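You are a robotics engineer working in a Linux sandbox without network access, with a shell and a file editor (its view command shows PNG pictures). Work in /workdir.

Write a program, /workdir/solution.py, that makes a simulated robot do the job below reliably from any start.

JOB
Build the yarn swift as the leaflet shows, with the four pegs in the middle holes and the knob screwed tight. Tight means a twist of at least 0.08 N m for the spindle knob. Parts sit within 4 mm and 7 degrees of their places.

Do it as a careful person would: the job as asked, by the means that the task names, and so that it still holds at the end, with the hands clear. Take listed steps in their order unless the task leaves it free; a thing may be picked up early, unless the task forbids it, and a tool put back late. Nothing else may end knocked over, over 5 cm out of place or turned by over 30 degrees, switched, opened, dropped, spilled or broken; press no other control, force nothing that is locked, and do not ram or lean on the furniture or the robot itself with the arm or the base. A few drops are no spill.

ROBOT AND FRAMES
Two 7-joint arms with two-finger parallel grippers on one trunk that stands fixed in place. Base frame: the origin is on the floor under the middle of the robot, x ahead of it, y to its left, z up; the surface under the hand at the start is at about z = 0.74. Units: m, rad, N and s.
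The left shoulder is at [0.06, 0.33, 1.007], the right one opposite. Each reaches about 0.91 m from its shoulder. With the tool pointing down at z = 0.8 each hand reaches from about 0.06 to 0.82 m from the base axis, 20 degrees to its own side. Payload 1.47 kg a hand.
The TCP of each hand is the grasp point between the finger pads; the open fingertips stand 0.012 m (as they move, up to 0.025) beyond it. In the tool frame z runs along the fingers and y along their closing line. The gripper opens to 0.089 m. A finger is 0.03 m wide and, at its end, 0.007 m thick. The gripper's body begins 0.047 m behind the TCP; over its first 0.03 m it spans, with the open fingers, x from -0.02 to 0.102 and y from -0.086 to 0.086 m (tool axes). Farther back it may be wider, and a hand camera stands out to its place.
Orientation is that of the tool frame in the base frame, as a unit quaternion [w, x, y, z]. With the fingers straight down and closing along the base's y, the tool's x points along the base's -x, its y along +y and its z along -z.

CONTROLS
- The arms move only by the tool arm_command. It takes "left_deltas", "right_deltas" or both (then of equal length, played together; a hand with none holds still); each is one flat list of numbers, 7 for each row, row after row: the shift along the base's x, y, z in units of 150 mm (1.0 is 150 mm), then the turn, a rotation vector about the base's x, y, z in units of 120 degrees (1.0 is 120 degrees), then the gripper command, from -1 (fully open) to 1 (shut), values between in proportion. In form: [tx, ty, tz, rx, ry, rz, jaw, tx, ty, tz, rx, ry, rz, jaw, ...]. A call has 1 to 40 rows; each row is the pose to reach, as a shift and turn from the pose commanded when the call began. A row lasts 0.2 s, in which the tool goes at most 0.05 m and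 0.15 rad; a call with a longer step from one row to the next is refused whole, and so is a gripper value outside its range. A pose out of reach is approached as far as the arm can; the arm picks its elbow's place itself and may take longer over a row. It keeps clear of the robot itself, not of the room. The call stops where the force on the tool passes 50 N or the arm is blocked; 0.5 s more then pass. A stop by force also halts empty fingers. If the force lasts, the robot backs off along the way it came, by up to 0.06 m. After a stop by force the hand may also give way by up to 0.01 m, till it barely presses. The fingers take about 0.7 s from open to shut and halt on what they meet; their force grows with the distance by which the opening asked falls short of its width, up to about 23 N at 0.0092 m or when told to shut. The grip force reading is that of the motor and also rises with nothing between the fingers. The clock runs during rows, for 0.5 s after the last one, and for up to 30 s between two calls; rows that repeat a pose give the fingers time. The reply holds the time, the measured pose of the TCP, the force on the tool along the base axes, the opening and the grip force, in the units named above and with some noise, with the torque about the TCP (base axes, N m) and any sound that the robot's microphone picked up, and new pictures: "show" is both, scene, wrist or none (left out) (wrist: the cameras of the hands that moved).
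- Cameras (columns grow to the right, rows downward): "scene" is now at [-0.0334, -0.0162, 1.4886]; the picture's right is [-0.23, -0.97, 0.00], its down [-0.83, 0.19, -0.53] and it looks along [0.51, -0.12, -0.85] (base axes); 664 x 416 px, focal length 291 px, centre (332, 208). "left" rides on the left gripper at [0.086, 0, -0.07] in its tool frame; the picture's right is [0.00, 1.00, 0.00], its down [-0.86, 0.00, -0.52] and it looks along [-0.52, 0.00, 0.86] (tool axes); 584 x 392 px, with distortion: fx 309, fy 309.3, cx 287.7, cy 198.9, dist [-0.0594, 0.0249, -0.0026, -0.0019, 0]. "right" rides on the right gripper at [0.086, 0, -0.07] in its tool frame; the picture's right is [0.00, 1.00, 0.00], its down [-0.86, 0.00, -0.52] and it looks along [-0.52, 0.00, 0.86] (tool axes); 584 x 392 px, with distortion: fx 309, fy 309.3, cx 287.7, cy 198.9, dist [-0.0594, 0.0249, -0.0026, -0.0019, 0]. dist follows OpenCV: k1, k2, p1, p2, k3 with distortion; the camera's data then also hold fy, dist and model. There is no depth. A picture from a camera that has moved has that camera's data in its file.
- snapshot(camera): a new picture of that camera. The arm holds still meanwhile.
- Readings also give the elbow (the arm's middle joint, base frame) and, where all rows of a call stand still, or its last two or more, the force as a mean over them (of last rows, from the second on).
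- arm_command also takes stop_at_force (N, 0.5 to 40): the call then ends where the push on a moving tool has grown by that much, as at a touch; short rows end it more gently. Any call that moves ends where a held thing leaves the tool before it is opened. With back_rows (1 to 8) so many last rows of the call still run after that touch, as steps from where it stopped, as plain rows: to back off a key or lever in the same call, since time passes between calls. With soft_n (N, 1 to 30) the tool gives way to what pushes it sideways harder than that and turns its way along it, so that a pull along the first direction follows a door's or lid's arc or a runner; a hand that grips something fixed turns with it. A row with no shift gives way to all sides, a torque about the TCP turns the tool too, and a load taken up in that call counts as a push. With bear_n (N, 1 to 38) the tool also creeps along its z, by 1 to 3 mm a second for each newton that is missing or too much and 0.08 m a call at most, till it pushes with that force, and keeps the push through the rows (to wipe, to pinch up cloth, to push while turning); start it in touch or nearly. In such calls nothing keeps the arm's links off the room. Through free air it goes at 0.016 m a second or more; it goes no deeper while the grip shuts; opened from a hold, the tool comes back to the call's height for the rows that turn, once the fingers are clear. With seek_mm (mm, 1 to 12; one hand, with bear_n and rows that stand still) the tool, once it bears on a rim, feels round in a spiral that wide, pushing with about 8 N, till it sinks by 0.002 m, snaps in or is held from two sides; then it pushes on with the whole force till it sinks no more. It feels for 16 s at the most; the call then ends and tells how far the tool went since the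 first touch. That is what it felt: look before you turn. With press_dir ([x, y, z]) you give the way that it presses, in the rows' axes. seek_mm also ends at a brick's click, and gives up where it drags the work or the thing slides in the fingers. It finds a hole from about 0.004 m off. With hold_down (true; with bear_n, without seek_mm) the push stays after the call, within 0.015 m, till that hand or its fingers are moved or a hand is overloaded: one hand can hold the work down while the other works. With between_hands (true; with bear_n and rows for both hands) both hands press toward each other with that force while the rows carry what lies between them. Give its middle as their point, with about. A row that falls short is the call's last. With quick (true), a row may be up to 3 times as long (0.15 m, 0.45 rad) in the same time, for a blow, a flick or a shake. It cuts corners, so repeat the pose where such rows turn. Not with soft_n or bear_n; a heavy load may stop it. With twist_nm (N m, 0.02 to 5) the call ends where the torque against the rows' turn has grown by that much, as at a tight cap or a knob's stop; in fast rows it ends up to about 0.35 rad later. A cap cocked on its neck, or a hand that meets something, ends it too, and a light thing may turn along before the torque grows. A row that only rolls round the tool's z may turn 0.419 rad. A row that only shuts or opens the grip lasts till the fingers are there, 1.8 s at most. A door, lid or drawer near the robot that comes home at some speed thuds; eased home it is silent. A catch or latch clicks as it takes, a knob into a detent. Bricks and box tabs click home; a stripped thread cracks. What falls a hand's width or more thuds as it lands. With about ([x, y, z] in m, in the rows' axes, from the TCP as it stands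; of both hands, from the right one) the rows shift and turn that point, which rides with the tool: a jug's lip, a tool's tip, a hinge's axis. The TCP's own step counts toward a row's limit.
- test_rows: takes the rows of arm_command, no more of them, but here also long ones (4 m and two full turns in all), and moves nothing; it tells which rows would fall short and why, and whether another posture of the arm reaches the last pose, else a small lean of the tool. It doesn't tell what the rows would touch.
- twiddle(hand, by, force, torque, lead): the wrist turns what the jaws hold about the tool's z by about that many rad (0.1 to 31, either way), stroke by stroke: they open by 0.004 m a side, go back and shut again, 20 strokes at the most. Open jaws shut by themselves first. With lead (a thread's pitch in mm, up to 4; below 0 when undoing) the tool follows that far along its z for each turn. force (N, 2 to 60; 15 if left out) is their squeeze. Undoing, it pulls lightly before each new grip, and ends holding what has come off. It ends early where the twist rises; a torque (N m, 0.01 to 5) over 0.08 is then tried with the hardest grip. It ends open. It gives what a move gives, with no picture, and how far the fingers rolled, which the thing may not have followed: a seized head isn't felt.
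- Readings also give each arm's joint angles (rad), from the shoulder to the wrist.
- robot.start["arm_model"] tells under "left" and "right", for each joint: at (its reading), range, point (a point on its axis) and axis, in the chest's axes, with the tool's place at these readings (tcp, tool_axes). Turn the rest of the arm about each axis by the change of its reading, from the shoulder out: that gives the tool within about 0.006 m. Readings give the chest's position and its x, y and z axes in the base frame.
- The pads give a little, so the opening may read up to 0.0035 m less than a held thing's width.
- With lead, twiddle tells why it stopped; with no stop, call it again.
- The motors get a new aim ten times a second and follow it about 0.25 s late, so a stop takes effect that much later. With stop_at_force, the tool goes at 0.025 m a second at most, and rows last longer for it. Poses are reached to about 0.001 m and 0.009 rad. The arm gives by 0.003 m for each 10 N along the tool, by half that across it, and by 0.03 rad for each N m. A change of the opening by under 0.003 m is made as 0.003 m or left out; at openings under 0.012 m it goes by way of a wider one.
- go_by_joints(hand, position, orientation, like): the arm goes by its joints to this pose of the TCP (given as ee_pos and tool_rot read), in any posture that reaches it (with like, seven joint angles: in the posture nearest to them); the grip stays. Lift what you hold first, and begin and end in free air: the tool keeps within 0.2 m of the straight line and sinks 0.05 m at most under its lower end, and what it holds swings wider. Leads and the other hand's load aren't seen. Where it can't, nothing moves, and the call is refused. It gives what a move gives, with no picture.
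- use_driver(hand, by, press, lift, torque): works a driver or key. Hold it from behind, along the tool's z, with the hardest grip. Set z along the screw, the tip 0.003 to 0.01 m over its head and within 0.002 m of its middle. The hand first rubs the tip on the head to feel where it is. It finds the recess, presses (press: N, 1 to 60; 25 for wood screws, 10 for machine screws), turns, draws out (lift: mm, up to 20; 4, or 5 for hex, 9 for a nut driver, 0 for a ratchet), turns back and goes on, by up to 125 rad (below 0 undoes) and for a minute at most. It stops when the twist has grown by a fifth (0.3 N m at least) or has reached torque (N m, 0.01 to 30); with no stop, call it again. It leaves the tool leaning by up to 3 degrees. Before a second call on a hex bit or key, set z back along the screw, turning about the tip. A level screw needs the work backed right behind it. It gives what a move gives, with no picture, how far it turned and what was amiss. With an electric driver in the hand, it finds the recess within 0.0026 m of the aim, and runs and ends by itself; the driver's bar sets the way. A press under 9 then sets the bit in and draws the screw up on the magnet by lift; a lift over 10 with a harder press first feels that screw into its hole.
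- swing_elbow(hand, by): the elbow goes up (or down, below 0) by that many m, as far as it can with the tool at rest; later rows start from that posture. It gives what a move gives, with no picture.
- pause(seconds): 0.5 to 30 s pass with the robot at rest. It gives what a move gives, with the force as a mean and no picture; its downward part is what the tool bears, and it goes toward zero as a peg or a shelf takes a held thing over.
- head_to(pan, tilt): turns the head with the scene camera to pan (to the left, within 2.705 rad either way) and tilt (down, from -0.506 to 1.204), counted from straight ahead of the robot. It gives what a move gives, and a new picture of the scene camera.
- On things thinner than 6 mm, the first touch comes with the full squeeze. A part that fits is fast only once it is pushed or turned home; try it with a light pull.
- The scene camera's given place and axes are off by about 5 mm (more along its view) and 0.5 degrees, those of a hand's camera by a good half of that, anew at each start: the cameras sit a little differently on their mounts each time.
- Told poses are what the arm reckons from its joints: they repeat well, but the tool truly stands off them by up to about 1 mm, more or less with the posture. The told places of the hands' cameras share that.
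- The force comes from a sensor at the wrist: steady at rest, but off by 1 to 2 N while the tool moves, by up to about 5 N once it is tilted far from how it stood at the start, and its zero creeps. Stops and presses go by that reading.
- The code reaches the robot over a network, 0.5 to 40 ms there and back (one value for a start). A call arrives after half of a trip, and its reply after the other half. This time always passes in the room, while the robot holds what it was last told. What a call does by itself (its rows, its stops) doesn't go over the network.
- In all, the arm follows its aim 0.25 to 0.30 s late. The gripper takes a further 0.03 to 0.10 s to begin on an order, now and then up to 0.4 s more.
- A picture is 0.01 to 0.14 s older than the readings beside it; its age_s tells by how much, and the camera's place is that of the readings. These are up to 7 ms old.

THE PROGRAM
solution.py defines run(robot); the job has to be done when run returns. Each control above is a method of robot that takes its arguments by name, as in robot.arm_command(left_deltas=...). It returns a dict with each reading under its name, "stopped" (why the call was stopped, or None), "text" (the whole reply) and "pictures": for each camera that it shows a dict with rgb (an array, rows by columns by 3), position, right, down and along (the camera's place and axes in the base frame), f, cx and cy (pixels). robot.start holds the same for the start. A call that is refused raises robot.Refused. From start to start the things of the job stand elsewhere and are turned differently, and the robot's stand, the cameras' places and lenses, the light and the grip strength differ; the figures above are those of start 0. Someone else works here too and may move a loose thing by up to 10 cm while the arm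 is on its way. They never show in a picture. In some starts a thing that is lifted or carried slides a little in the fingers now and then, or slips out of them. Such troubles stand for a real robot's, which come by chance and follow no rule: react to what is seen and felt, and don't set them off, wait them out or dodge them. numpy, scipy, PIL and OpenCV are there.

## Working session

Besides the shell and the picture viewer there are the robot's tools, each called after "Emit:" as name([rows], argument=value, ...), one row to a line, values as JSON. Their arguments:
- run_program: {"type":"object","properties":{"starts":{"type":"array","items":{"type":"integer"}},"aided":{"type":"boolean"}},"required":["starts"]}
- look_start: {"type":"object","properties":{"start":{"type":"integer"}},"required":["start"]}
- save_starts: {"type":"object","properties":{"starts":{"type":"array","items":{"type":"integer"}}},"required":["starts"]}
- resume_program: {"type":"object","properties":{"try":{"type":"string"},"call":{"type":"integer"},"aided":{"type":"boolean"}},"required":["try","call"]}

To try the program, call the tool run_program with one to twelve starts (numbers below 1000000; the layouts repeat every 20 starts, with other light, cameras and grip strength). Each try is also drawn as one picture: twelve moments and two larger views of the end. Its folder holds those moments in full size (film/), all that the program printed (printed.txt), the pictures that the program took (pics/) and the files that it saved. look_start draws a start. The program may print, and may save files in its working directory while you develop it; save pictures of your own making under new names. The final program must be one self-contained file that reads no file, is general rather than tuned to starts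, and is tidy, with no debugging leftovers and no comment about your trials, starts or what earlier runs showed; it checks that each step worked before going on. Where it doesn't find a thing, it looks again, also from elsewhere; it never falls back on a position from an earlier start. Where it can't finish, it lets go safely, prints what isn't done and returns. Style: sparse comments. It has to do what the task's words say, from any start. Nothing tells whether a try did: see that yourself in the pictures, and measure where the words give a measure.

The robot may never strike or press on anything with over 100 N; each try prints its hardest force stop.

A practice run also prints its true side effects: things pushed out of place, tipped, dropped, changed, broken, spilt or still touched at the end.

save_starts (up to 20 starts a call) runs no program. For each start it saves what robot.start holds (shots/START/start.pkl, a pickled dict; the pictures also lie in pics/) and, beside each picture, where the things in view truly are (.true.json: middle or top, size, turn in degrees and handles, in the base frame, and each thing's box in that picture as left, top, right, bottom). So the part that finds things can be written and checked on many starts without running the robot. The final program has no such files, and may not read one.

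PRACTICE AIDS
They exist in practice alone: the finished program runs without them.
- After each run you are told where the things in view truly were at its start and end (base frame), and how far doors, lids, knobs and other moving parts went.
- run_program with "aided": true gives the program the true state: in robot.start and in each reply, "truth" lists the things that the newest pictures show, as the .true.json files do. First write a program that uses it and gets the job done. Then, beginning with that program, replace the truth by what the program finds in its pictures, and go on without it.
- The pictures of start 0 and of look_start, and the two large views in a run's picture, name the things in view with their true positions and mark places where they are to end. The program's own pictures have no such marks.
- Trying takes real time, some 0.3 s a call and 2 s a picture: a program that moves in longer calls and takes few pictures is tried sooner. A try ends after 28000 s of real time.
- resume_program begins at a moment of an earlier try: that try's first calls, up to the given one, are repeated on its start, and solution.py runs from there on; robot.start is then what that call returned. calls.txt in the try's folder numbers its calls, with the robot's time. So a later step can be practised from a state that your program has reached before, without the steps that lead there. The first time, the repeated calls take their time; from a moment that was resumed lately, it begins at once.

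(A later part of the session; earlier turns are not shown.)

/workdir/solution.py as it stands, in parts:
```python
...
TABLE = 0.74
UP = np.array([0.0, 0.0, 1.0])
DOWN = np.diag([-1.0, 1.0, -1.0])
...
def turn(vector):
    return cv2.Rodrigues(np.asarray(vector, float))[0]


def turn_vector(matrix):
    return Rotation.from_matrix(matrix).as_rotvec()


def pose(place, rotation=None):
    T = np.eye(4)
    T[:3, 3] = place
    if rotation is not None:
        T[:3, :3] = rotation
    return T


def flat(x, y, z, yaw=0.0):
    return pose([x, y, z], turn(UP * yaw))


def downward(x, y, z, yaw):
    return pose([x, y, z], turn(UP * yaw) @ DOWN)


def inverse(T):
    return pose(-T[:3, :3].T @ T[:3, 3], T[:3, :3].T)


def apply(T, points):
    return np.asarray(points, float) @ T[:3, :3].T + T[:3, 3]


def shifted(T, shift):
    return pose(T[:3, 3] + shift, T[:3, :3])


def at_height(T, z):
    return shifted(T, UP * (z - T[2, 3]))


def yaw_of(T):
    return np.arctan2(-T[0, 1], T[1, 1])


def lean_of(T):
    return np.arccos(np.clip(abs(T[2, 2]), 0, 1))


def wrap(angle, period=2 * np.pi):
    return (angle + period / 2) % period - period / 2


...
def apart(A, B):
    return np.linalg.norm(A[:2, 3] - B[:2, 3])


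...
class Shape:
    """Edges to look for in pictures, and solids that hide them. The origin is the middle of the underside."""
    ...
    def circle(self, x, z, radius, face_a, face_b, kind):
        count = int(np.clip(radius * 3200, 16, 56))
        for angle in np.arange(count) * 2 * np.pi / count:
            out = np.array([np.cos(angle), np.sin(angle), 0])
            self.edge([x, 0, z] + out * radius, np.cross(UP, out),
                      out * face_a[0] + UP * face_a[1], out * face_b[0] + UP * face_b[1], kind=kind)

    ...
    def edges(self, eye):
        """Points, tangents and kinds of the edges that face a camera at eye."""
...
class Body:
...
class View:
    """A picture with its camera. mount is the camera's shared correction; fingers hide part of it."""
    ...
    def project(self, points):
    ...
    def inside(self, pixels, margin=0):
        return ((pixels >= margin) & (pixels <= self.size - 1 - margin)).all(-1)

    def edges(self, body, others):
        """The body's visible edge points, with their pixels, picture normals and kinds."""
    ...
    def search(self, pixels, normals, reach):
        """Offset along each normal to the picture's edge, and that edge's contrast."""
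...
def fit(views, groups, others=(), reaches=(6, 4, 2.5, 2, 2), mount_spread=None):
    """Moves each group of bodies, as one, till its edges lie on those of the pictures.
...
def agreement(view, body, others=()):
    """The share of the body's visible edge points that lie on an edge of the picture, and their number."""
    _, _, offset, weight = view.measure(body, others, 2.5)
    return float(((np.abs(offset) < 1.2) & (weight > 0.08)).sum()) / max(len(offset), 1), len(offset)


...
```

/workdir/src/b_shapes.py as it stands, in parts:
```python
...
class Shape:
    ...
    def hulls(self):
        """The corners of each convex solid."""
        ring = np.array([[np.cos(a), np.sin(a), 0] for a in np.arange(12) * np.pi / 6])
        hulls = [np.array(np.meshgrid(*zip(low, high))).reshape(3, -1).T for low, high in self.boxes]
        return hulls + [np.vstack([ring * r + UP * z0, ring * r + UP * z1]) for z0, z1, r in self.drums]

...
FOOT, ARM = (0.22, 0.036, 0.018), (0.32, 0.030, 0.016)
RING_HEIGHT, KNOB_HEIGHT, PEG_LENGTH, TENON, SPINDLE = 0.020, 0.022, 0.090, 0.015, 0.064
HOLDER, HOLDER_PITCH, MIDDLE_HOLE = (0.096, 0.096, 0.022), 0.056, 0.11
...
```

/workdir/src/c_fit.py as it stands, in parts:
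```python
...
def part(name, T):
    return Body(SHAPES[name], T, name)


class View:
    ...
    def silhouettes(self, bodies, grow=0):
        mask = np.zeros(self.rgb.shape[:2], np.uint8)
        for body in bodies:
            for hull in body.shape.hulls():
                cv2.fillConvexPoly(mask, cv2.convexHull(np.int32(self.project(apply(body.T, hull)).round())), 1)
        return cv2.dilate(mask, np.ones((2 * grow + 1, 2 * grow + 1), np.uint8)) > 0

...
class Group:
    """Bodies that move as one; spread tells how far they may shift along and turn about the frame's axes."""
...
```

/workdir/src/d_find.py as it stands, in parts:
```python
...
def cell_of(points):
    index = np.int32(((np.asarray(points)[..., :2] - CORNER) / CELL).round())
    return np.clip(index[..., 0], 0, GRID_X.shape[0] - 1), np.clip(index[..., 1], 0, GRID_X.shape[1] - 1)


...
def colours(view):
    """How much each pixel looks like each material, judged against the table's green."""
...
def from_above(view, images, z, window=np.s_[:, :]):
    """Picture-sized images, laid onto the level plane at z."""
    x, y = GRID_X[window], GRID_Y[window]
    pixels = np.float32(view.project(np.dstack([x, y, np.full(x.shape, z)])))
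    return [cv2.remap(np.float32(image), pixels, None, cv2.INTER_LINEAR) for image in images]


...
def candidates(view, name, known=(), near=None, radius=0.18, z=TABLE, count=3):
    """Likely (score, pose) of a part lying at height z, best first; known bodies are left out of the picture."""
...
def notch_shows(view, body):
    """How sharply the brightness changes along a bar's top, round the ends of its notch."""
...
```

```bash
cd /workdir; cat > src/e_hand.py <<'E'

# ---------------------------------------------------------------- arms

def finger_reach(opening):
    """How far the fingertips stand beyond the TCP."""
    return 0.025 - 0.013 * (opening / 0.089) ** 3


def fingers_at(opening):
    """The solids of the fingers, as they hide things from the hand's camera."""
    shape, half, tip = Shape(), opening / 2, finger_reach(opening)
    for s in (-1, 1):
        for x, inner, outer, z0, z1 in ((0.0165, 0.0, 0.008, tip - 0.045, tip),
                                        (0.0105, 0.0, 0.014, tip - 0.060, tip - 0.007),
                                        (0.0190, 0.002, 0.040, tip - 0.085, tip - 0.044)):
            y0, y1 = sorted((s * (half + inner), s * (half + outer)))
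            shape.boxes.append((np.array([-x, y0, z0]), np.array([x, y1, z1])))
    return shape


def gripper_points(opening):
    """Points on the outside of the gripper, its camera and the wrist, in the tool frame."""
    half, tip = opening / 2, finger_reach(opening)
    side = [(half, tip), (half + 0.007, tip), (half + 0.013, tip - 0.008), (half + 0.014, -0.01),
            (half + 0.026, -0.025), (0.05 + half * 0.4, -0.035), (0.068 + half * 0.4, -0.047)]
    points = [(x, s * y, z) for y, z in side for s in (-1, 1) for x in (-0.015, -0.005, 0.005, 0.015)]
    points += [(x, y, -0.047) for x in np.arange(-0.02, 0.021, 0.01) for y in np.arange(-0.04, 0.041, 0.01)]
    points += [(x, y, -0.047) for x in np.linspace(0.03, 0.102, 8) for y in (-0.02, -0.007, 0.007, 0.02)]
    points += [(0.108, y, z) for y in (-0.02, 0.02) for z in (-0.07, -0.1)]
    points += [(r * np.cos(a), r * np.sin(a), z) for r, z in ((0.04, -0.077), (0.052, -0.11), (0.06, -0.16), (0.07, -0.22))
               for a in np.arange(20) * np.pi / 10]
    return np.array(points)


class Hand:
    def __init__(self, robot, side):
        self.robot, self.side = robot, side
        self.sign = 1 if side == 'left' else -1
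        self.model = {key: np.array(value) for key, value in robot.start['arm_model'][side].items()}
        self.chest = pose(robot.start['chest position'], np.array(robot.start['chest axes']).T)
        self.shoulder = apply(self.chest, self.model['point'][0])
        self.rest = downward(0.30, self.sign * 0.48, 1.03, np.pi)
        self.mount = Body(None, np.eye(4))
        self.calibrated, self.held, self.hold = False, None, None
        self.note(robot.start)
        self.jaw = float(np.clip(1 - 2 * self.opening / 0.0888, -1, 1))

    def note(self, reply):
        self.reply = reply
        w, x, y, z = reply[self.side + '_tool_rot']
        self.T = pose(reply[self.side + '_ee_pos'], Rotation.from_quat([x, y, z, w]).as_matrix())
        self.joints = np.array(reply[self.side + '_joint angles'])
        self.opening = reply[self.side + '_opening']
        self.force = np.array(reply.get(self.side + '_mean force', reply[self.side + '_contact_force']))
        if self.held:
            self.held.T = self.T @ self.hold
        return reply

    def forward(self, joints):
        """The tool's pose and its Jacobian at these joint angles."""
        T, axes, points = self.chest, [], []
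        for angle, axis, point in zip(joints - self.model['at'], self.model['axis'], self.model['point']):
            axes.append(T[:3, :3] @ axis)
            points.append(apply(T, point))
            T = T @ pose(point, turn(axis * angle)) @ pose(-point)
        T = T @ pose(self.model['tcp'], self.model['tool_axes'].T)
        return T, np.hstack([np.cross(axes, T[:3, 3] - points), axes]).T

    def bearing(self, T):
        return np.arctan2(T[1, 3] - self.shoulder[1], T[0, 3] - self.shoulder[0])

    def wrist(self, T):
        """The last joint's turn, about the vertical, with the elbow up."""
        return wrap(yaw_of(T) - self.bearing(T) - np.pi)

    def slack(self, T):
        """How far a pose lies inside the arm's reach, in m; below 0 it is out of reach."""
        flange = T[:3, 3] - 0.247 * T[:3, 2] - self.shoulder
        out = np.hypot(*flange[:2])
        span = np.hypot(out - 0.076 * abs(T[2, 2]), flange[2] - 0.076 * (T[:2, 2] @ flange[:2]) / out)
        return min(0.648 - span, out - 0.17, 0.2 * (2.8 - 0.8 * lean_of(T) - abs(self.wrist(T))))

    def posture(self, T):
        """Joint angles for a pose with the elbow up, or None."""
        joints = np.array([-self.sign * self.bearing(T), 0, 0, 2.0, 0, 1.1, self.sign * self.wrist(T)])
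        for _ in range(40):
            now, J = self.forward(joints)
            miss = np.r_[T[:3, 3] - now[:3, 3], turn_vector(T[:3, :3] @ now[:3, :3].T)]
            if np.abs(miss).max() < 3e-4:
                low, high = self.model['range'].T
                return joints if ((joints > low + 0.05) & (joints < high - 0.05)).all() else None
            J[:, 2] = 0
            joints = joints + np.clip(J.T @ np.linalg.solve(J @ J.T + 1e-4 * np.eye(6), miss), -0.4, 0.4)
        return None

    def line(self, start, end, step):
        """Poses from start to end, turning the way that keeps the wrist off its stop."""
        swing = wrap(self.bearing(end) - self.bearing(start)) + self.wrist(end) - self.wrist(start)
        lean = turn_vector(start[:3, :3].T @ turn(-UP * swing) @ end[:3, :3])
        shift = end[:3, 3] - start[:3, 3]
        count = int(max(np.linalg.norm(shift) / step, (abs(swing) + np.linalg.norm(lean)) / 0.14)) + 1
        return [pose(start[:3, 3] + shift * t, turn(UP * swing * t) @ start[:3, :3] @ turn(lean * t))
                for t in np.arange(1, count + 1) / count]

    def follow(self, poses, **options):
        """Plays the poses as rows; tells whether a call was stopped."""
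        while poses:
            count = 1
            while count < min(len(poses), 40) and np.trace(poses[count][:3, :3] @ self.T[:3, :3].T) > -0.9:
                count += 1
            rows = [np.r_[(T[:3, 3] - self.T[:3, 3]) / 0.15,
                          turn_vector(T[:3, :3] @ self.T[:3, :3].T) / np.radians(120), self.jaw] for T in poses[:count]]
            self.note(self.robot.arm_command(**{self.side + '_deltas': np.concatenate(rows).tolist()}, **options))
            if self.reply['stopped']:
                return True
            poses = poses[count:]
        return False

    def move(self, *targets, step=0.04, rest=1, **options):
        poses = [self.T]
        for target in targets:
            poses += self.line(poses[-1], target, step)
        return self.follow(poses[1:] + poses[-1:] * rest, **options)

    def grip(self, opening):
        self.jaw = float(np.clip(1 - 2 * opening / 0.089, -1, 1))
        self.move(rest=2)

    def look(self):
        picture = self.robot.snapshot(camera=self.side)['pictures'][self.side]
        return View(picture, self.mount, [Body(fingers_at(self.opening), self.T)])

    def straighten(self, T):
        """Goes to a pose in free air, in the posture with the elbow up."""
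        joints = self.posture(T)
        if joints is None:
            return
        x, y, z, w = Rotation.from_matrix(T[:3, :3]).as_quat().tolist()
        try:
            self.note(self.robot.go_by_joints(hand=self.side, position=T[:3, 3].tolist(), orientation=[w, x, y, z],
                                              like=joints.tolist()))
        except self.robot.Refused:
            self.note(self.robot.swing_elbow(hand=self.side, by=0.3))

E
cat > src/f_room.py <<'E'

# ---------------------------------------------------------------- free space

def distance_map(mask):
    return cv2.distanceTransform(np.uint8(~mask), cv2.DIST_L2, 5) * CELL


def underside(body):
    """Points on a part's outside, in its own frame, for keeping it clear of things."""
    if body.shape.boxes:
        _, length, width, _ = LOOKS[body.name]
        return np.array([(x, y, 0) for x in np.linspace(-length / 2, length / 2, 29) for y in (-width / 2, 0, width / 2)])
    return np.vstack(body.shape.hulls() + [np.outer(np.linspace(0, body.shape.drums[-1][1], 8), UP)])


class Room:
    """The table's top, the leaning leaflets and the other things on it, as the head camera shows them."""
    CLUTTER_HEIGHT, LEAFLET_SLOPE = 0.04, np.radians(58)

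    def __init__(self, view, known):
        shown = colours(view)
        green, glare, parts = (a > 0.5 for a in from_above(
            view, [shown['table'], shown['glare'], view.silhouettes(known, 3)], TABLE))
        opened = cv2.morphologyEx(np.uint8(green | parts), cv2.MORPH_OPEN, np.ones((5, 5), np.uint8))
        _, labels, stats, _ = cv2.connectedComponentsWithStats(opened)
        main = (labels == 1 + stats[1:, cv2.CC_STAT_AREA].argmax()) & green
        corners = cv2.boxPoints(cv2.minAreaRect(cv2.findNonZero(np.uint8(main))))
        top = cv2.fillConvexPoly(np.zeros(green.shape, np.uint8), np.int32(corners.round()), 1) > 0
        self.to_edge = distance_map(~top)
        other = (self.to_edge > 0.012) & ~green & ~parts
        large = cv2.morphologyEx(np.uint8(other), cv2.MORPH_OPEN, np.ones((17, 41), np.uint8))
        _, labels = cv2.connectedComponents(large)
        rear = GRID_X[top].max() - 0.05
        leaflets = np.isin(labels, labels[(large > 0) & (GRID_X > rear)])
        front = np.where(leaflets, GRID_X, rear + 0.15).min(0)
        self.leaflet_front = cv2.erode(front[None], np.ones((1, 21), np.uint8))[0]
        self.to_clutter = distance_map(other & ~glare & (GRID_X < self.leaflet_front))

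    def gaps(self, points, bodies):
        """Each point's distance from the nearest thing; all things count as reaching down to the table."""
        i, j = cell_of(points)
        height = points[..., 2] - TABLE
        gap = np.hypot(self.to_clutter[i, j], np.maximum(height - self.CLUTTER_HEIGHT, 0))
        slope = self.LEAFLET_SLOPE
        leaflet = (self.leaflet_front[j] - points[..., 0]) * np.sin(slope) + height * np.cos(slope)
        gap = np.minimum(gap, np.maximum(leaflet, height - 0.27))
        for body in bodies:
            local = apply(inverse(body.T), points)
            if body.T[2, 2] < 0.9:
                hull = np.vstack(body.shape.hulls())
                low, high = hull.min(0), hull.max(0)
                out = np.maximum(np.maximum(low - local, local - high), 0)
                gap = np.minimum(gap, np.linalg.norm(out, axis=-1))
                continue
            for low, high in body.shape.boxes:
                out = np.maximum(local - high, [1, 1, 0] * (low - local) - UP)
                gap = np.minimum(gap, np.linalg.norm(np.maximum(out, 0), axis=-1) + np.minimum(out.max(-1), 0))
            if body.shape.drums:
                out = np.hypot(local[..., 0], local[..., 1]) - max(r for _, _, r in body.shape.drums)
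                over = local[..., 2] - body.shape.drums[-1][1]
                gap = np.minimum(gap, np.hypot(np.maximum(out, 0), np.maximum(over, 0)) + np.minimum(np.maximum(out, over), 0))
        return gap

E
cat > src/g_job.py <<'E'

# ---------------------------------------------------------------- the job

class Trouble(Exception):
    """A step didn't go as planned and has to be looked at anew."""


# height of the underside above the table, and turn from the spindle foot
SEATS = {'spindle foot': (0.0, 0.0), 'cross foot': (0.0, np.pi / 2), 'ring': (0.018, 0.0),
         'lower arm': (0.038, 0.0), 'upper arm': (0.038, np.pi / 2), 'knob': (0.054, 0.0)}
BARS = ('spindle foot', 'cross foot', 'lower arm', 'upper arm')
# width between the fingers, and how high on the part the fingertips are set
GRIPS = {'spindle foot': (0.036, 0.003), 'cross foot': (0.036, 0.003), 'lower arm': (0.030, 0.003),
         'upper arm': (0.030, 0.003), 'ring': (0.046, 0.004), 'knob': (0.030, 0.005), 'peg': (0.015, 0.058)}
OFF_CENTRE, JAW_PLAY = 0.039, 0.014
LYING = (0.004, 0.004, 0.001, 0.003, 0.003, 0.03)


def log(*words):
    pass


def holds(name, leans=(0.0,)):
    """Ways to hold an upright part: (cost, the part's pose in the tool frame)."""
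    width, height = GRIPS[name]
    tips = pose([0, 0, -finger_reach(width)])
    if name in BARS:
        return [(cost, inverse(downward(x * np.cos(yaw), 0, height, yaw) @ tips))
                for x, cost in ((OFF_CENTRE, 0.0), (-OFF_CENTRE, 0.5)) for yaw in (0, np.pi)]
    return [(lean * 2, inverse(downward(0, 0, height, 0) @ pose([0, 0, 0], turn([0, -lean, 0])) @ tips)) for lean in leans]


def spins(T, name):
    """The poses that are the same as T for this part."""
    count = 2 if name in BARS else 24
    return [T @ flat(0, 0, 0, 2 * np.pi * k / count) for k in range(count)]


class Job:
    def __init__(self, robot):
        self.robot = robot
        self.hands = [Hand(robot, side) for side in ('left', 'right')]
        self.head = Body(None, np.eye(4))
        self.parts, self.pegs, self.built, self.room = {}, [], [], None

    def bodies(self, *without):
        return [body for body in [*self.parts.values(), *self.pegs] if body not in without]

    # ------------------------------------------------------------ moving about

    def gap(self, hand, poses, opening):
        """The least distance of the gripper and its load from everything, over these poses."""
        points = gripper_points(opening)
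        if hand.held:
            points = np.vstack([points, apply(hand.hold, underside(hand.held))])
        points = np.vstack([apply(T, points) for T in poses])
        return min(self.room.gaps(points, self.bodies(hand.held)).min(), points[:, 2].min() - TABLE)

    def travel(self, hand, target):
        """Up, across at the lowest height that clears everything, and down to the target."""
        for other in self.hands:
            if other is not hand and apart(other.T, other.rest) > 0.02 and apart(target, hand.rest) > 0.02:
                self.park(other)
        routes = []
        for back in (0.0, 0.1, 0.2):
            for z in np.arange(max(hand.T[2, 3], target[2, 3]), 1.1, 0.015):
                stops = [at_height(hand.T, z), at_height(target, z)]
                if back:
                    stops[1:1] = [shifted(T, [max(min(0.3 - T[0, 3], 0), -back), 0, 0]) for T in stops]
                poses = stops[:1] + [T for a, b in zip(stops, stops[1:]) for T in hand.line(a, b, 0.012)]
                slack = min(hand.slack(T) for T in poses) - min(0, hand.slack(hand.T), hand.slack(target))
                routes.append((min(self.gap(hand, poses, hand.opening), 0.025 + 3 * slack), stops))
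                if routes[-1][0] >= 0.02:
                    break
            if routes[-1][0] >= 0.02:
                break
        gap, stops = max(routes, key=lambda route: route[0])
        if gap < 0.003:
            raise Trouble('no free way')
        poses = hand.line(hand.T, stops[0], 0.025) if stops[0][2, 3] > hand.T[2, 3] + 0.001 else []
        for a, b in zip(stops, stops[1:]):
            poses += poses[-1:] + hand.line(a, b, 0.035)
        if stops[-1][2, 3] > target[2, 3] + 0.001:
            poses += poses[-1:] + hand.line(stops[-1], target, 0.02)
        stopped = hand.follow(poses + poses[-1:])
        self.check_hold(hand)
        if stopped or np.abs(hand.T - target).max() > 0.03 or np.linalg.norm(hand.T[:3, 3] - target[:3, 3]) > 0.006:
            raise Trouble(f"the {hand.side} arm didn't get there: {hand.reply['stopped']}")

    def park(self, hand):
        if apart(hand.T, hand.rest) > 0.02:
            self.travel(hand, hand.rest)
        if not hand.held and (abs(hand.joints[2]) > 0.5 or abs(hand.joints[4]) > 0.5):
            hand.straighten(hand.rest)

    def wake(self):
        """Draws both hands back from the start, before anything is known of the table."""
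        for hand in self.hands:
            back = np.array([0.34, hand.sign * max(0.36, abs(hand.T[1, 3]) - 0.15), 1.05]) - hand.T[:3, 3]
            count = int(np.linalg.norm(back) / 0.04) + 1
            hand.follow([shifted(hand.T, back * k / count) for k in range(1, count + 1)])
            hand.straighten(hand.rest)

    def viewpoint(self, hand, place, yaw=None, height=0.19):
        """A pose from which the hand's camera sees a place well."""
        options = []
        for turned in np.arange(0, 2 * np.pi, np.pi / 8):
            for lean in (0.0, 0.3):
                for ahead in (0.0, 0.04, -0.04):
                    T = downward(*place[:2], TABLE + height, turned) @ pose([0, 0, 0], turn([0, -lean, 0])) @ pose([ahead, 0, 0])
                    wish = abs(hand.wrist(T)) * 0.02 if yaw is None else abs(wrap(turned - yaw)) * 0.2
                    options.append((wish + lean + abs(ahead) - 10 * min(hand.slack(T), 0.02), T))
        for _, T in sorted(options, key=lambda option: option[0]):
            if hand.slack(T) > 0 and self.gap(hand, [T], 0.089) > 0.03:
                return T
        return None

    # ------------------------------------------------------------ seeing

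    def head_view(self):
        for hand in self.hands:
            self.park(hand)
        return View(self.robot.head_to(pan=0.0, tilt=1.0)['pictures']['scene'], self.head)

    def survey(self):
        """Finds the loose parts and the free space in a picture of the head camera."""
        view = View(self.robot.head_to(pan=0.0, tilt=1.0)['pictures']['scene'], self.head)
        for notched, plain in (('spindle foot', 'cross foot'), ('lower arm', 'upper arm')):
            pair = [part(plain, T) for score, T in candidates(view, plain, count=2) if score > 0.7]
            for body in pair:
                fit([view], [Group([body], LYING)], reaches=(3, 2, 2))
            pair.sort(key=lambda body: -notch_shows(view, body))
            for name, body in zip((notched, plain), pair):
                self.parts[name] = part(name, at_height(body.T, TABLE))
        for name in ('holder', 'ring', 'knob'):
            self.parts[name] = part(name, candidates(view, name, self.bodies(), count=1)[0][1])
        self.pegs = [part('peg', self.parts['holder'].T @ pose([x, y, HOLDER[2] - TENON]))
                     for x in (-HOLDER_PITCH / 2, HOLDER_PITCH / 2) for y in (-HOLDER_PITCH / 2, HOLDER_PITCH / 2)]
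        self.racked = list(self.pegs)
        self.room = Room(view, self.bodies())
        self.first_view = view

    def company(self, body):
        """The bodies that go where this one goes."""
        if body in self.built:
            return list(self.built)
        if body in self.racked or body.name == 'holder':
            return [self.parts['holder'], *self.racked]
        return [body]

    def track(self, view, bodies, spread=LYING, frame=None, start=None, reaches=(9, 6, 4, 2.5, 2, 2), least=0.65):
        """Fits bodies that move as one; they keep their poses unless the picture bears the fit out."""
        before = [body.T for body in bodies]
        others = self.bodies(*bodies)
        if start is not None:
            Group(bodies, spread).move(start @ inverse(bodies[0].T))
        fit([view], [Group(bodies, spread, frame)], others, reaches)
        score = agreement(view, bodies, others)
        log('track', view, bodies, others, score)
        if score < least:
            for body, T in zip(bodies, before):
                body.T = T
        return score >= least

    def spot(self, view, body, anywhere=False):
        """Finds a part in a picture: where it was, else by its colour and outline nearby."""
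        bodies = self.company(body)
        if self.track(view, bodies):
            return True
        lead = bodies[0]
        period = np.pi / 2 if lead.name == 'holder' else np.pi
        for _, T in candidates(view, lead.name, near=None if anywhere else lead.T[:3, 3]):
            if any(apart(T, other.T) < 0.02 for other in self.bodies(*bodies)):
                continue
            start = flat(*T[:3, 3], yaw_of(lead.T) + wrap(yaw_of(T) - yaw_of(lead.T), period))
            if self.track(view, bodies, start=start, reaches=(14, 9, 6, 4, 2.5, 2, 2)):
                return True
        return False

    def calibrate(self, hand, body):
        """Fits the camera's true place on the hand from views of one part from several sides."""
        views = []
        for wrist, height in ((-1.9, 0.19), (-0.3, 0.14), (1.5, 0.17)):
            self.travel(hand, self.viewpoint(hand, body.T[:3, 3], hand.bearing(body.T) + np.pi + wrist, height))
            views.append(hand.look())
            if not self.spot(views[-1], body):
                raise Trouble(f'the {body.name} is not where it was')
            if len(views) == 1:
                body.T = flat(*body.T[:2, 3], TABLE, yaw_of(body.T))
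        body.T = flat(*body.T[:2, 3], TABLE, yaw_of(body.T))
        fit(views, [Group([body], (0.004, 0.004, 0, 0, 0, 0.03))], self.bodies(body), (16, 12, 8, 6, 4, 2.5, 2, 2),
            mount_spread=[0.003] * 3 + [0.006] * 3)
        log('cal', hand.mount.T[:3, 3] * 1000, np.degrees(turn_vector(hand.mount.T[:3, :3])), [agreement(v, [body], self.bodies(body)) for v in views])
        hand.calibrated = True
        for view in views:
            for other in self.parts.values():
                if view.inside(view.project(other.T[:3, 3]), 20):
                    self.spot(view, other)

    def see_load(self, hand, view):
        """Fits the held part; tells whether it shows between the fingers."""
        pads = hand.T @ pose([0, 0, finger_reach(hand.opening) - 0.008])
        found = self.track(view, [hand.held], (0.001, 0.001, 0.0004, 0.012, 0.01, 0.008), pads, least=0.6)
        hand.hold = inverse(hand.T) @ hand.held.T
        log('hold', hand.held.name, hand.hold[:3, 3] * 1000, np.degrees(turn_vector(hand.hold[:3, :3] @ DOWN)))
        return found

    def see_swift(self, view):
        if not self.spot(view, self.built[0]):
            return False
        turning = [body for body in self.built if body.name in ('lower arm', 'upper arm', 'peg')]
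        if turning:
            self.track(view, turning, (0.0004, 0.0004, 0.0002, 0.001, 0.001, 0.05))
        for body in self.built:
            if body.name in BARS:
                self.track(view, [body], (0.0003, 0.0003, 0.0001, 0.001, 0.001, 0.01), reaches=(3, 2, 2))
        return True

    # ------------------------------------------------------------ planning

    def plan(self, body, goals, hands=None, support=()):
        """The best (cost, hand, tool pose at the part, index of the goal, hold) for taking a part to one of the goals."""
        width = GRIPS[body.name][0]
        points, others = gripper_points(width + JAW_PLAY), self.bodies(body)
        own = underside(body)
        free = [self.room.gaps(apply(T, own), self.bodies(body, *support)).min() > 0.004 for T in goals]

        def rate(hand, poses):
            gaps = self.room.gaps(np.array([apply(T, points) for T in poses]), others).min(1)
            slack = np.array([min(hand.slack(T), hand.slack(shifted(T, UP * 0.09))) for T in poses])
            cost = 30 * np.maximum(0.02 - gaps, 0) + 12 * np.maximum(0.05 - slack, 0) + 0.03 * np.abs([hand.wrist(T) for T in poses])
            return np.where((gaps > 0.002) & (slack > 0), cost, np.inf)

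        best = (np.inf,)
        for hand in hands or self.hands:
            for cost, hold in holds(body.name, (0.0, 0.25, 0.5) if body.name == 'peg' else (0.0,)):
                if cost >= best[0] or not any(free):
                    continue
                picks = [T @ inverse(hold) for T in ([body.T] if body.name in BARS else spins(body.T, body.name))]
                places = [(k, T @ inverse(hold)) for k, goal in enumerate(goals) if free[k] for T in spins(goal, body.name)]
                a, b = rate(hand, picks), rate(hand, [T for _, T in places])
                total = cost + a.min() + b.min()
                if total < best[0]:
                    best = (total, hand, picks[a.argmin()], *places[b.argmin()])
        return best if np.isfinite(best[0]) else None

    def seat(self, name, foot):
        height, turned = SEATS[name]
        return foot @ flat(0, 0, height, turned)

    def peg_seats(self, lower, upper):
        return [arm @ pose([s * MIDDLE_HOLE, 0, ARM[2] - TENON]) for arm in (lower, upper) for s in (-1, 1)]

    def rehearse(self, site, move_foot):
        """The cost of building the whole swift at a site, going through the steps in thought."""
        before = [(body, body.T) for body in self.bodies()]
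        total, placed = 0.0, []
        steps = [(self.parts[name], self.seat(name, site)) for name in SEATS]
        steps += zip(self.pegs, self.peg_seats(self.seat('lower arm', site), self.seat('upper arm', site)))
        for body, goal in steps:
            if move_foot or body.name != 'spindle foot':
                plan = self.plan(body, [goal], support=placed)
                total += plan[0] if plan else np.inf
            if not np.isfinite(total):
                break
            body.T = goal
            placed.append(body)
        for body, T in before:
            body.T = T
        return total

    def choose_site(self):
        foot, cross, holder = (self.parts[name] for name in ('spindle foot', 'cross foot', 'holder'))
        x, y, yaw = (a.ravel() for a in np.meshgrid(np.arange(0.25, 0.68, 0.01), np.arange(-0.3, 0.35, 0.01), np.arange(0, np.pi, np.pi / 18)))
        x, y, yaw = np.r_[foot.T[0, 3], x], np.r_[foot.T[1, 3], y], np.r_[yaw_of(foot.T), yaw]

        def along(field, half, turned):
            t = np.linspace(-half, half, 15)[:, None]
            return field[cell_of(np.dstack([x + t * np.cos(yaw + turned), y + t * np.sin(yaw + turned)]))].min(0)

        def field(height, bodies):
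            return self.room.gaps(np.dstack([GRID_X, GRID_Y, np.full(GRID_X.shape, TABLE + height)]), bodies)

        low = np.minimum(field(0, self.bodies(foot, cross)), self.room.to_edge)
        tall = field(0.038, [holder, *self.pegs])
        knob = field(0, [self.parts['knob']])
        feet = np.minimum(along(np.minimum(low, field(0, [cross])), 0.1, 0), along(low, 0.1, np.pi / 2)) - 0.021
        arms = np.minimum.reduce([along(np.minimum(tall, knob), 0.15, 0), along(np.minimum(tall, knob), 0.15, np.pi / 2),
                                  along(field(0, [self.parts['upper arm']]), 0.15, 0)]) - 0.018
        sweep = tall[cell_of(np.stack([x, y], 1))] - 0.16
        reach = [np.hypot(x - hand.shoulder[0], y - hand.shoulder[1]) for hand in self.hands]
        cost = (40 * np.maximum(0.035 - feet, 0) + 25 * np.maximum(0.04 - arms, 0) + 10 * np.maximum(0.02 - sweep, 0)
                + 10 * np.maximum(reach[0] - 0.58, 0) + 10 * np.maximum(reach[1] - 0.52, 0)
                + 0.3 * np.hypot(x - x[0], y - y[0]) + 0.7)
        cost[0] -= 0.7
        cost[(feet < 0.008) | (arms < 0.008)] = np.inf
        options = []
        while len(options) < 4 and np.isfinite(cost.min()):
            k = cost.argmin()
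            site = flat(x[k], y[k], TABLE, yaw[k]) if k else foot.T
            total = cost[k] + self.rehearse(site, k > 0)
            log('site', k, x[k], y[k], np.degrees(yaw[k]), feet[k], arms[k], sweep[k], cost[k], total)
            if np.isfinite(total):
                options.append((total, k, site))
            cost[(np.hypot(x - x[k], y - y[k]) < 0.025) & (np.abs(wrap(yaw - yaw[k], np.pi)) < 0.2)] = np.inf
        _, k, site = min(options, key=lambda option: option[0])
        return site if k else None

    # ------------------------------------------------------------ handling

    def check_hold(self, hand):
        if hand.held and hand.opening < GRIPS[hand.held.name][0] - 0.006:
            name, hand.held = hand.held.name, None
            raise Trouble(f'the {name} slipped out of the fingers')

    def pick(self, body, goals, support):
        plan = self.plan(body, goals, support=support)
        if not plan:
            raise Trouble(f'no way to take the {body.name}')
        _, hand, grasp, goal, place = plan
        log('plan', body.name, plan[0], hand.side, grasp[:3, 3], yaw_of(grasp), lean_of(grasp), yaw_of(place))
        hold, width = inverse(grasp) @ body.T, GRIPS[body.name][0]
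        place_turn = inverse(goals[goal]) @ place @ hold
        hand.grip(width + JAW_PLAY)
        self.travel(hand, shifted(grasp, UP * 0.055))
        if not self.spot(hand.look(), body):
            raise Trouble(f'the {body.name} is not where it was')
        grasp = pose(body.T[:3, 3], turn(UP * yaw_of(body.T))) @ inverse(hold)
        hand.move(at_height(grasp, hand.T[2, 3]), shifted(grasp, UP * 0.03), step=0.015, rest=0)
        if hand.move(grasp, step=0.004, stop_at_force=4):
            raise Trouble(f'the fingers met something at the {body.name}')
        if not self.track(hand.look(), self.company(body), (0.001, 0.001, 0.0005, 0.002, 0.002, 0.01)):
            raise Trouble(f'the {body.name} is not between the fingers')
        log('before', (inverse(hand.T) @ body.T)[:3, 3] * 1000, hold[:3, 3] * 1000)
        hand.grip(0)
        log('opening', hand.opening, hand.reply[hand.side + '_grip_force'])
        if abs(hand.opening - width + 0.001) > 0.004:
            raise Trouble(f"the fingers didn't shut on the {body.name}")
        hand.held, hand.hold = body, inverse(hand.T) @ body.T
        hand.hold[1, 3] = 0
        if body in self.racked:
            self.racked.remove(body)
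        hand.move(shifted(hand.T, UP * 0.025), step=0.005)
        self.check_hold(hand)
        self.see_load(hand, hand.look())
        return hand, goal, place_turn

    def release(self, hand):
        body, hand.held = hand.held, None
        hand.grip(GRIPS[body.name][0] + JAW_PLAY)
        hand.move(shifted(hand.T, UP * 0.035), step=0.007, rest=0)

    def lower(self, hand, goal, entry):
        """Lines the held part up over its seat and lowers it; entry is the height at which it starts to engage."""
        self.travel(hand, shifted(goal() @ inverse(hand.hold), UP * (entry + 0.035)))
        height = entry + 0.003
        for attempt in range(4):
            for _ in range(3):
                view = hand.look()
                if not self.see_load(hand, view) or not self.see_swift(view):
                    raise Trouble(f"can't line the {hand.held.name} up")
                target = shifted(goal() @ inverse(hand.hold), UP * height)
                miss = hand.held.T[:3, 3] - goal()[:3, 3] - UP * height
                log('miss', miss * 1000, np.degrees(turn_vector(hand.held.T[:3, :3] @ goal()[:3, :3].T)))
                hand.move(at_height(target, hand.T[2, 3]), target, step=0.006)
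                if np.abs(miss).max() < 0.001:
                    break
            target = shifted(target, -UP * height)
            hand.move(shifted(target, -UP * 0.003), step=0.0012, rest=0, stop_at_force=3)
            left = hand.T[2, 3] - target[2, 3]
            log('lowered', left * 1000, hand.force, hand.reply['stopped'])
            if left < 0.002 or hand.held.name == 'knob':
                return
            height = left + 0.003
            hand.move(shifted(hand.T, UP * 0.003))
        raise Trouble(f"the {hand.held.name} doesn't go home")

    def inspect(self, hand):
        self.travel(hand, self.viewpoint(hand, self.built[0].T[:3, 3], yaw_of(hand.T), 0.18))
        view = hand.look()
        log('inspect', self.see_swift(view), [(b.name, ((b.T[:3, 3] - self.built[0].T[:3, 3]) * 1000).round(1), round(np.degrees(wrap(yaw_of(b.T) - yaw_of(self.built[0].T), np.pi / 2)), 1)) for b in self.built])

    def build(self):
        self.wake()
        self.survey()
        self.calibrate(self.hands[0], self.parts['lower arm'])
        self.calibrate(self.hands[1], self.parts['cross foot'])
        site, foot = self.choose_site(), self.parts['spindle foot']
        if site is not None:
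            hand, _, spin = self.pick(foot, [site], [])
            target = site @ spin @ inverse(hand.hold)
            self.travel(hand, shifted(target, UP * 0.03))
            hand.move(shifted(target, UP * 0.004), step=0.006, rest=0)
            hand.move(shifted(target, -UP * 0.004), step=0.0012, rest=0, stop_at_force=3)
            self.release(hand)
        self.built.append(foot)
        for name in list(SEATS)[1:]:
            body = self.parts[name]
            def seat():
                T = self.seat(name, foot.T)
                if name == 'upper arm':
                    T = flat(*T[:3, 3], yaw_of(T) + wrap(yaw_of(self.parts['lower arm'].T) + np.pi / 2 - yaw_of(T), np.pi))
                return T
            hand, _, spin = self.pick(body, [seat()], self.built)
            entry = SPINDLE - SEATS[name][0] - {'cross foot': 0.009, 'upper arm': 0.008}.get(name, 0)
            self.lower(hand, lambda: seat() @ spin, entry)
            if name == 'knob':
                self.screw(hand)
            self.release(hand)
            self.built.append(body)
            self.inspect(hand)
        for k in range(4):
            def seat():
                return self.peg_seats(self.parts['lower arm'].T, self.parts['upper arm'].T)[k]
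            peg = min(self.racked, key=lambda body: body.T[0, 3])
            hand, _, spin = self.pick(peg, [seat()], self.built)
            self.lower(hand, lambda: seat() @ spin, TENON)
            self.release(hand)
            self.built.append(peg)
        self.inspect(hand)
        self.park(hand)

    def screw(self, hand):
        for _ in range(4):
            r = hand.note(self.robot.twiddle(hand=hand.side, by=6.28, force=15, torque=0.12, lead=1.25))
            log('twiddle', r['text'])
            hand.look()
            if r['stopped']:
                break


def run(robot):
    Job(robot).build()
E
cat > dbg.py <<'E'


import pickle as _pk, os as _os, time as _time
np.set_printoptions(precision=3, suppress=True, linewidth=220)
_n = [0]
_clock = [0.0, 0]
def _draw(view, bodies, others, k=2):
    im = cv2.resize(view.rgb[..., ::-1], None, fx=k, fy=k, interpolation=cv2.INTER_CUBIC)
    for b in bodies:
        p, px, n = view.edges(b, list(bodies) + list(others))
        if len(p) == 0: continue
        o, c = view.search(px, n, 2.5)
        for q, oo, cc in zip(px, o, c):
            cv2.circle(im, tuple(np.round(((q + 0.5) * k - 0.5) * 16).astype(int)), 18, (0, 255, 0) if abs(oo) < 0.6 and cc > 6 else (0, 255, 255) if abs(oo) < 1.2 and cc > 6 else (0, 0, 255), -1, cv2.LINE_AA, 4)
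    return im
def log(*w):
    if w[0] == 'track':
        _, view, bodies, others, score = w
        _n[0] += 1
        print('   [%d] track %s%s %.2f' % (_n[0], bodies[0].name, '+%d' % (len(bodies) - 1) if len(bodies) > 1 else '', score), bodies[0].T[:3, 3].round(4) * 1000, '%.1f' % np.degrees(yaw_of(bodies[0].T)))
        if score < 0.8 and (len(bodies) > 1 or score > 0):
            cv2.imwrite('t%03d.jpg' % _n[0], _draw(view, bodies, others))
        return
    print('#%d %.0fs' % (_clock[1], _clock[0]), *[round(float(x), 4) if isinstance(x, (float, np.floating)) else x for x in w])
class _Proxy:
    def __init__(s, r): s.__dict__['r'] = r
    def __getattr__(s, k):
        f = getattr(s.r, k)
        if k in ('start', 'Refused'): return f
        def g(**kw):
            out = f(**kw); _clock[1] += 1; _clock[0] = out.get('clock', _clock[0])
            extra = [l for l in out['text'].split('\n') if not l.startswith(('left', 'right', 'chest', 'head', 'clock', 'taken'))]
            extra = [l for l in extra if 'changed by as much' not in l]
            if extra: print('   !!', _clock[1], k, extra)
            return out
        return g
_run = run
def run(robot):
    _run(_Proxy(robot))
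E
cat > mk.sh <<'E'
cd /workdir; cat src/[a-z]_*.py > solution.py; [ "$1" = final ] || cat dbg.py $1 >> solution.py; python3 -m py_compile solution.py
E
sh mk.sh
```

```text
(no output)
```

Emit:
run_program(starts=[9])

```text
start 9: the program crashed; ended at 65 s after 22 calls; force stops 0; side effects: none; picture: runs/005_start9/film.png
truly, at the start (base frame, m): spindle foot middle [0.335, 0.051, 0.772], turned 2.0 degrees; cross foot middle [0.355, -0.236, 0.749], turned 32.0 degrees; spacer ring middle [0.519, -0.353, 0.75], turned -159.0 degrees; swift arm middle [0.373, 0.145, 0.748], turned 5.0 degrees; swift arm middle [0.397, 0.226, 0.748], turned 6.0 degrees; yarn peg middle [0.495, -0.216, 0.792], turned -90.0 degrees; yarn peg middle [0.496, -0.272, 0.792], turned -90.0 degrees; yarn peg middle [0.551, -0.215, 0.792], turned -90.0 degrees; yarn peg middle [0.552, -0.271, 0.792], turned -90.0 degrees; spindle knob middle [0.255, -0.362, 0.751], turned 26.0 degrees; leaflet middle [0.691, -0.001, 0.873], turned -88.0 degrees; peg holder middle [0.523, -0.244, 0.751], turned -90.0 degrees; pen blank middle [0.373, -0.427, 0.762], turned -90.0 degrees; pen rest middle [0.404, -0.455, 0.75], turned -90.0 degrees; pen blank middle [0.373, -0.483, 0.762], turned -90.0 degrees
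truly, at the end (base frame, m): spindle foot middle [0.335, 0.051, 0.772], turned 2.0 degrees; cross foot middle [0.355, -0.236, 0.749], turned 32.0 degrees; spacer ring middle [0.519, -0.353, 0.75], turned -159.0 degrees; swift arm middle [0.373, 0.145, 0.748], turned 5.0 degrees; swift arm middle [0.397, 0.226, 0.748], turned 6.0 degrees; yarn peg middle [0.495, -0.216, 0.792], turned -90.0 degrees; yarn peg middle [0.496, -0.272, 0.792], turned -90.0 degrees; yarn peg middle [0.551, -0.215, 0.792], turned -90.0 degrees; yarn peg middle [0.552, -0.271, 0.792], turned -90.0 degrees; spindle knob middle [0.255, -0.362, 0.751], turned 26.0 degrees; pen blank middle [0.373, -0.483, 0.762], turned -90.0 degrees; pen blank middle [0.373, -0.427, 0.762], turned -90.0 degrees; pen rest middle [0.404, -0.455, 0.75], turned -90.0 degrees; end knob middle [0.304, -0.595, 0.747], turned -90.0 degrees; end knob middle [0.304, -0.655, 0.747], turned -90.0 degrees; pen block middle [0.434, -0.625, 0.759], turned -90.0 degrees
spindle foot 0.45 [324.2  50.5 740.2] 1.8
   [7] track spindle foot 0.60 [333.8  50.6 739.4] 1.8
   [8] track spindle foot 0.00 [195.1 117.4 739.5] 90.1
   [9] track lower arm 0.98 [372.7 144.6 740. ] 4.6
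   [10] track upper arm 0.97 [397.1 225.8 740.1] 6.0
   [11] track spindle foot 0.94 [335.   50.4 739.5] 1.8
   [12] track cross foot 0.88 [ 355.1 -239.5  739.5] 32.0
   [13] track lower arm 0.90 [372.9 144.5 739.9] 4.6
   [14] track upper arm 0.96 [397.1 225.6 739.7] 6.0
   [15] track cross foot 0.95 [ 356.5 -237.3  738.5] 32.0
   [16] track cross foot 0.93 [ 357.6 -235.6  738.6] 32.0
   [17] track cross foot 0.95 [ 355.9 -234.3  738.2] 31.9
#18 49s cal [ 0.802  0.815 -1.079] [-0.31  -0.134 -0.112] [0.9496320295743454, 0.9305596356641653, 0.9495713383040668]
   [18] track spindle foot 0.94 [336.   52.8 739.7] 2.5
   [19] track cross foot 0.95 [ 356.5 -235.7  740.2] 32.1
   [20] track holder+4 0.98 [ 525.3 -242.2  741.1] 0.5
   [21] track cross foot 0.93 [ 356.3 -235.7  740. ] 32.0
   [22] track knob 0.42 [ 250.8 -366.5  740. ] -0.0
   [23] track cross foot 0.95 [ 356.5 -235.6  740. ] 32.0
   [24] track holder+4 0.97 [ 525.3 -242.2  740.6] 0.4
   [25] track ring 0.95 [ 522.6 -352.5  739.5] -0.0
   [26] track knob 0.53 [ 253.1 -372.7  740.1] -0.0
   [27] track knob 0.94 [ 256.7 -362.1  739.8] 0.0
#18 49s site 23964 0.36 0.0 50.0 0.035 0.0803 0.0573 0.7179 3.045
#18 49s site 23973 0.36 0.0 140.0 0.035 0.0786 0.0573 0.7179 3.012
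#18 49s site 23118 0.33 -0.01 50.0 0.0426 0.076 0.0764 0.7189 3.0415
#18 49s site 23127 0.33 -0.01 140.0 0.0426 0.076 0.0764 0.7189 3.0085
#18 49s plan spindle foot 0.034 left [0.297 0.051 0.767] -3.0977 0.0004 2.4435
   [28] track spindle foot 0.59 [334.4  51.  740. ] 1.8
   [29] track spindle foot 0.59 [334.1  51.  740. ] 1.8
Traceback (most recent call last):
  File "solution.py", line 1142, in run
    _run(_Proxy(robot))
    ~~~~^^^^^^^^^^^^^^^
  File "solution.py", line 1103, in run
    Job(robot).build()
    ~~~~~~~~~~~~~~~~^^
  File "solution.py", line 1060, in build
    hand, _, spin = self.pick(foot, [site], [])
                    ~~~~~~~~~^^^^^^^^^^^^^^^^^^
  File "solution.py", line 997, in pick
    raise Trouble(f'the {body.name} is not where it was')
<run_path>.Trouble: the spindle foot is not where it was
```

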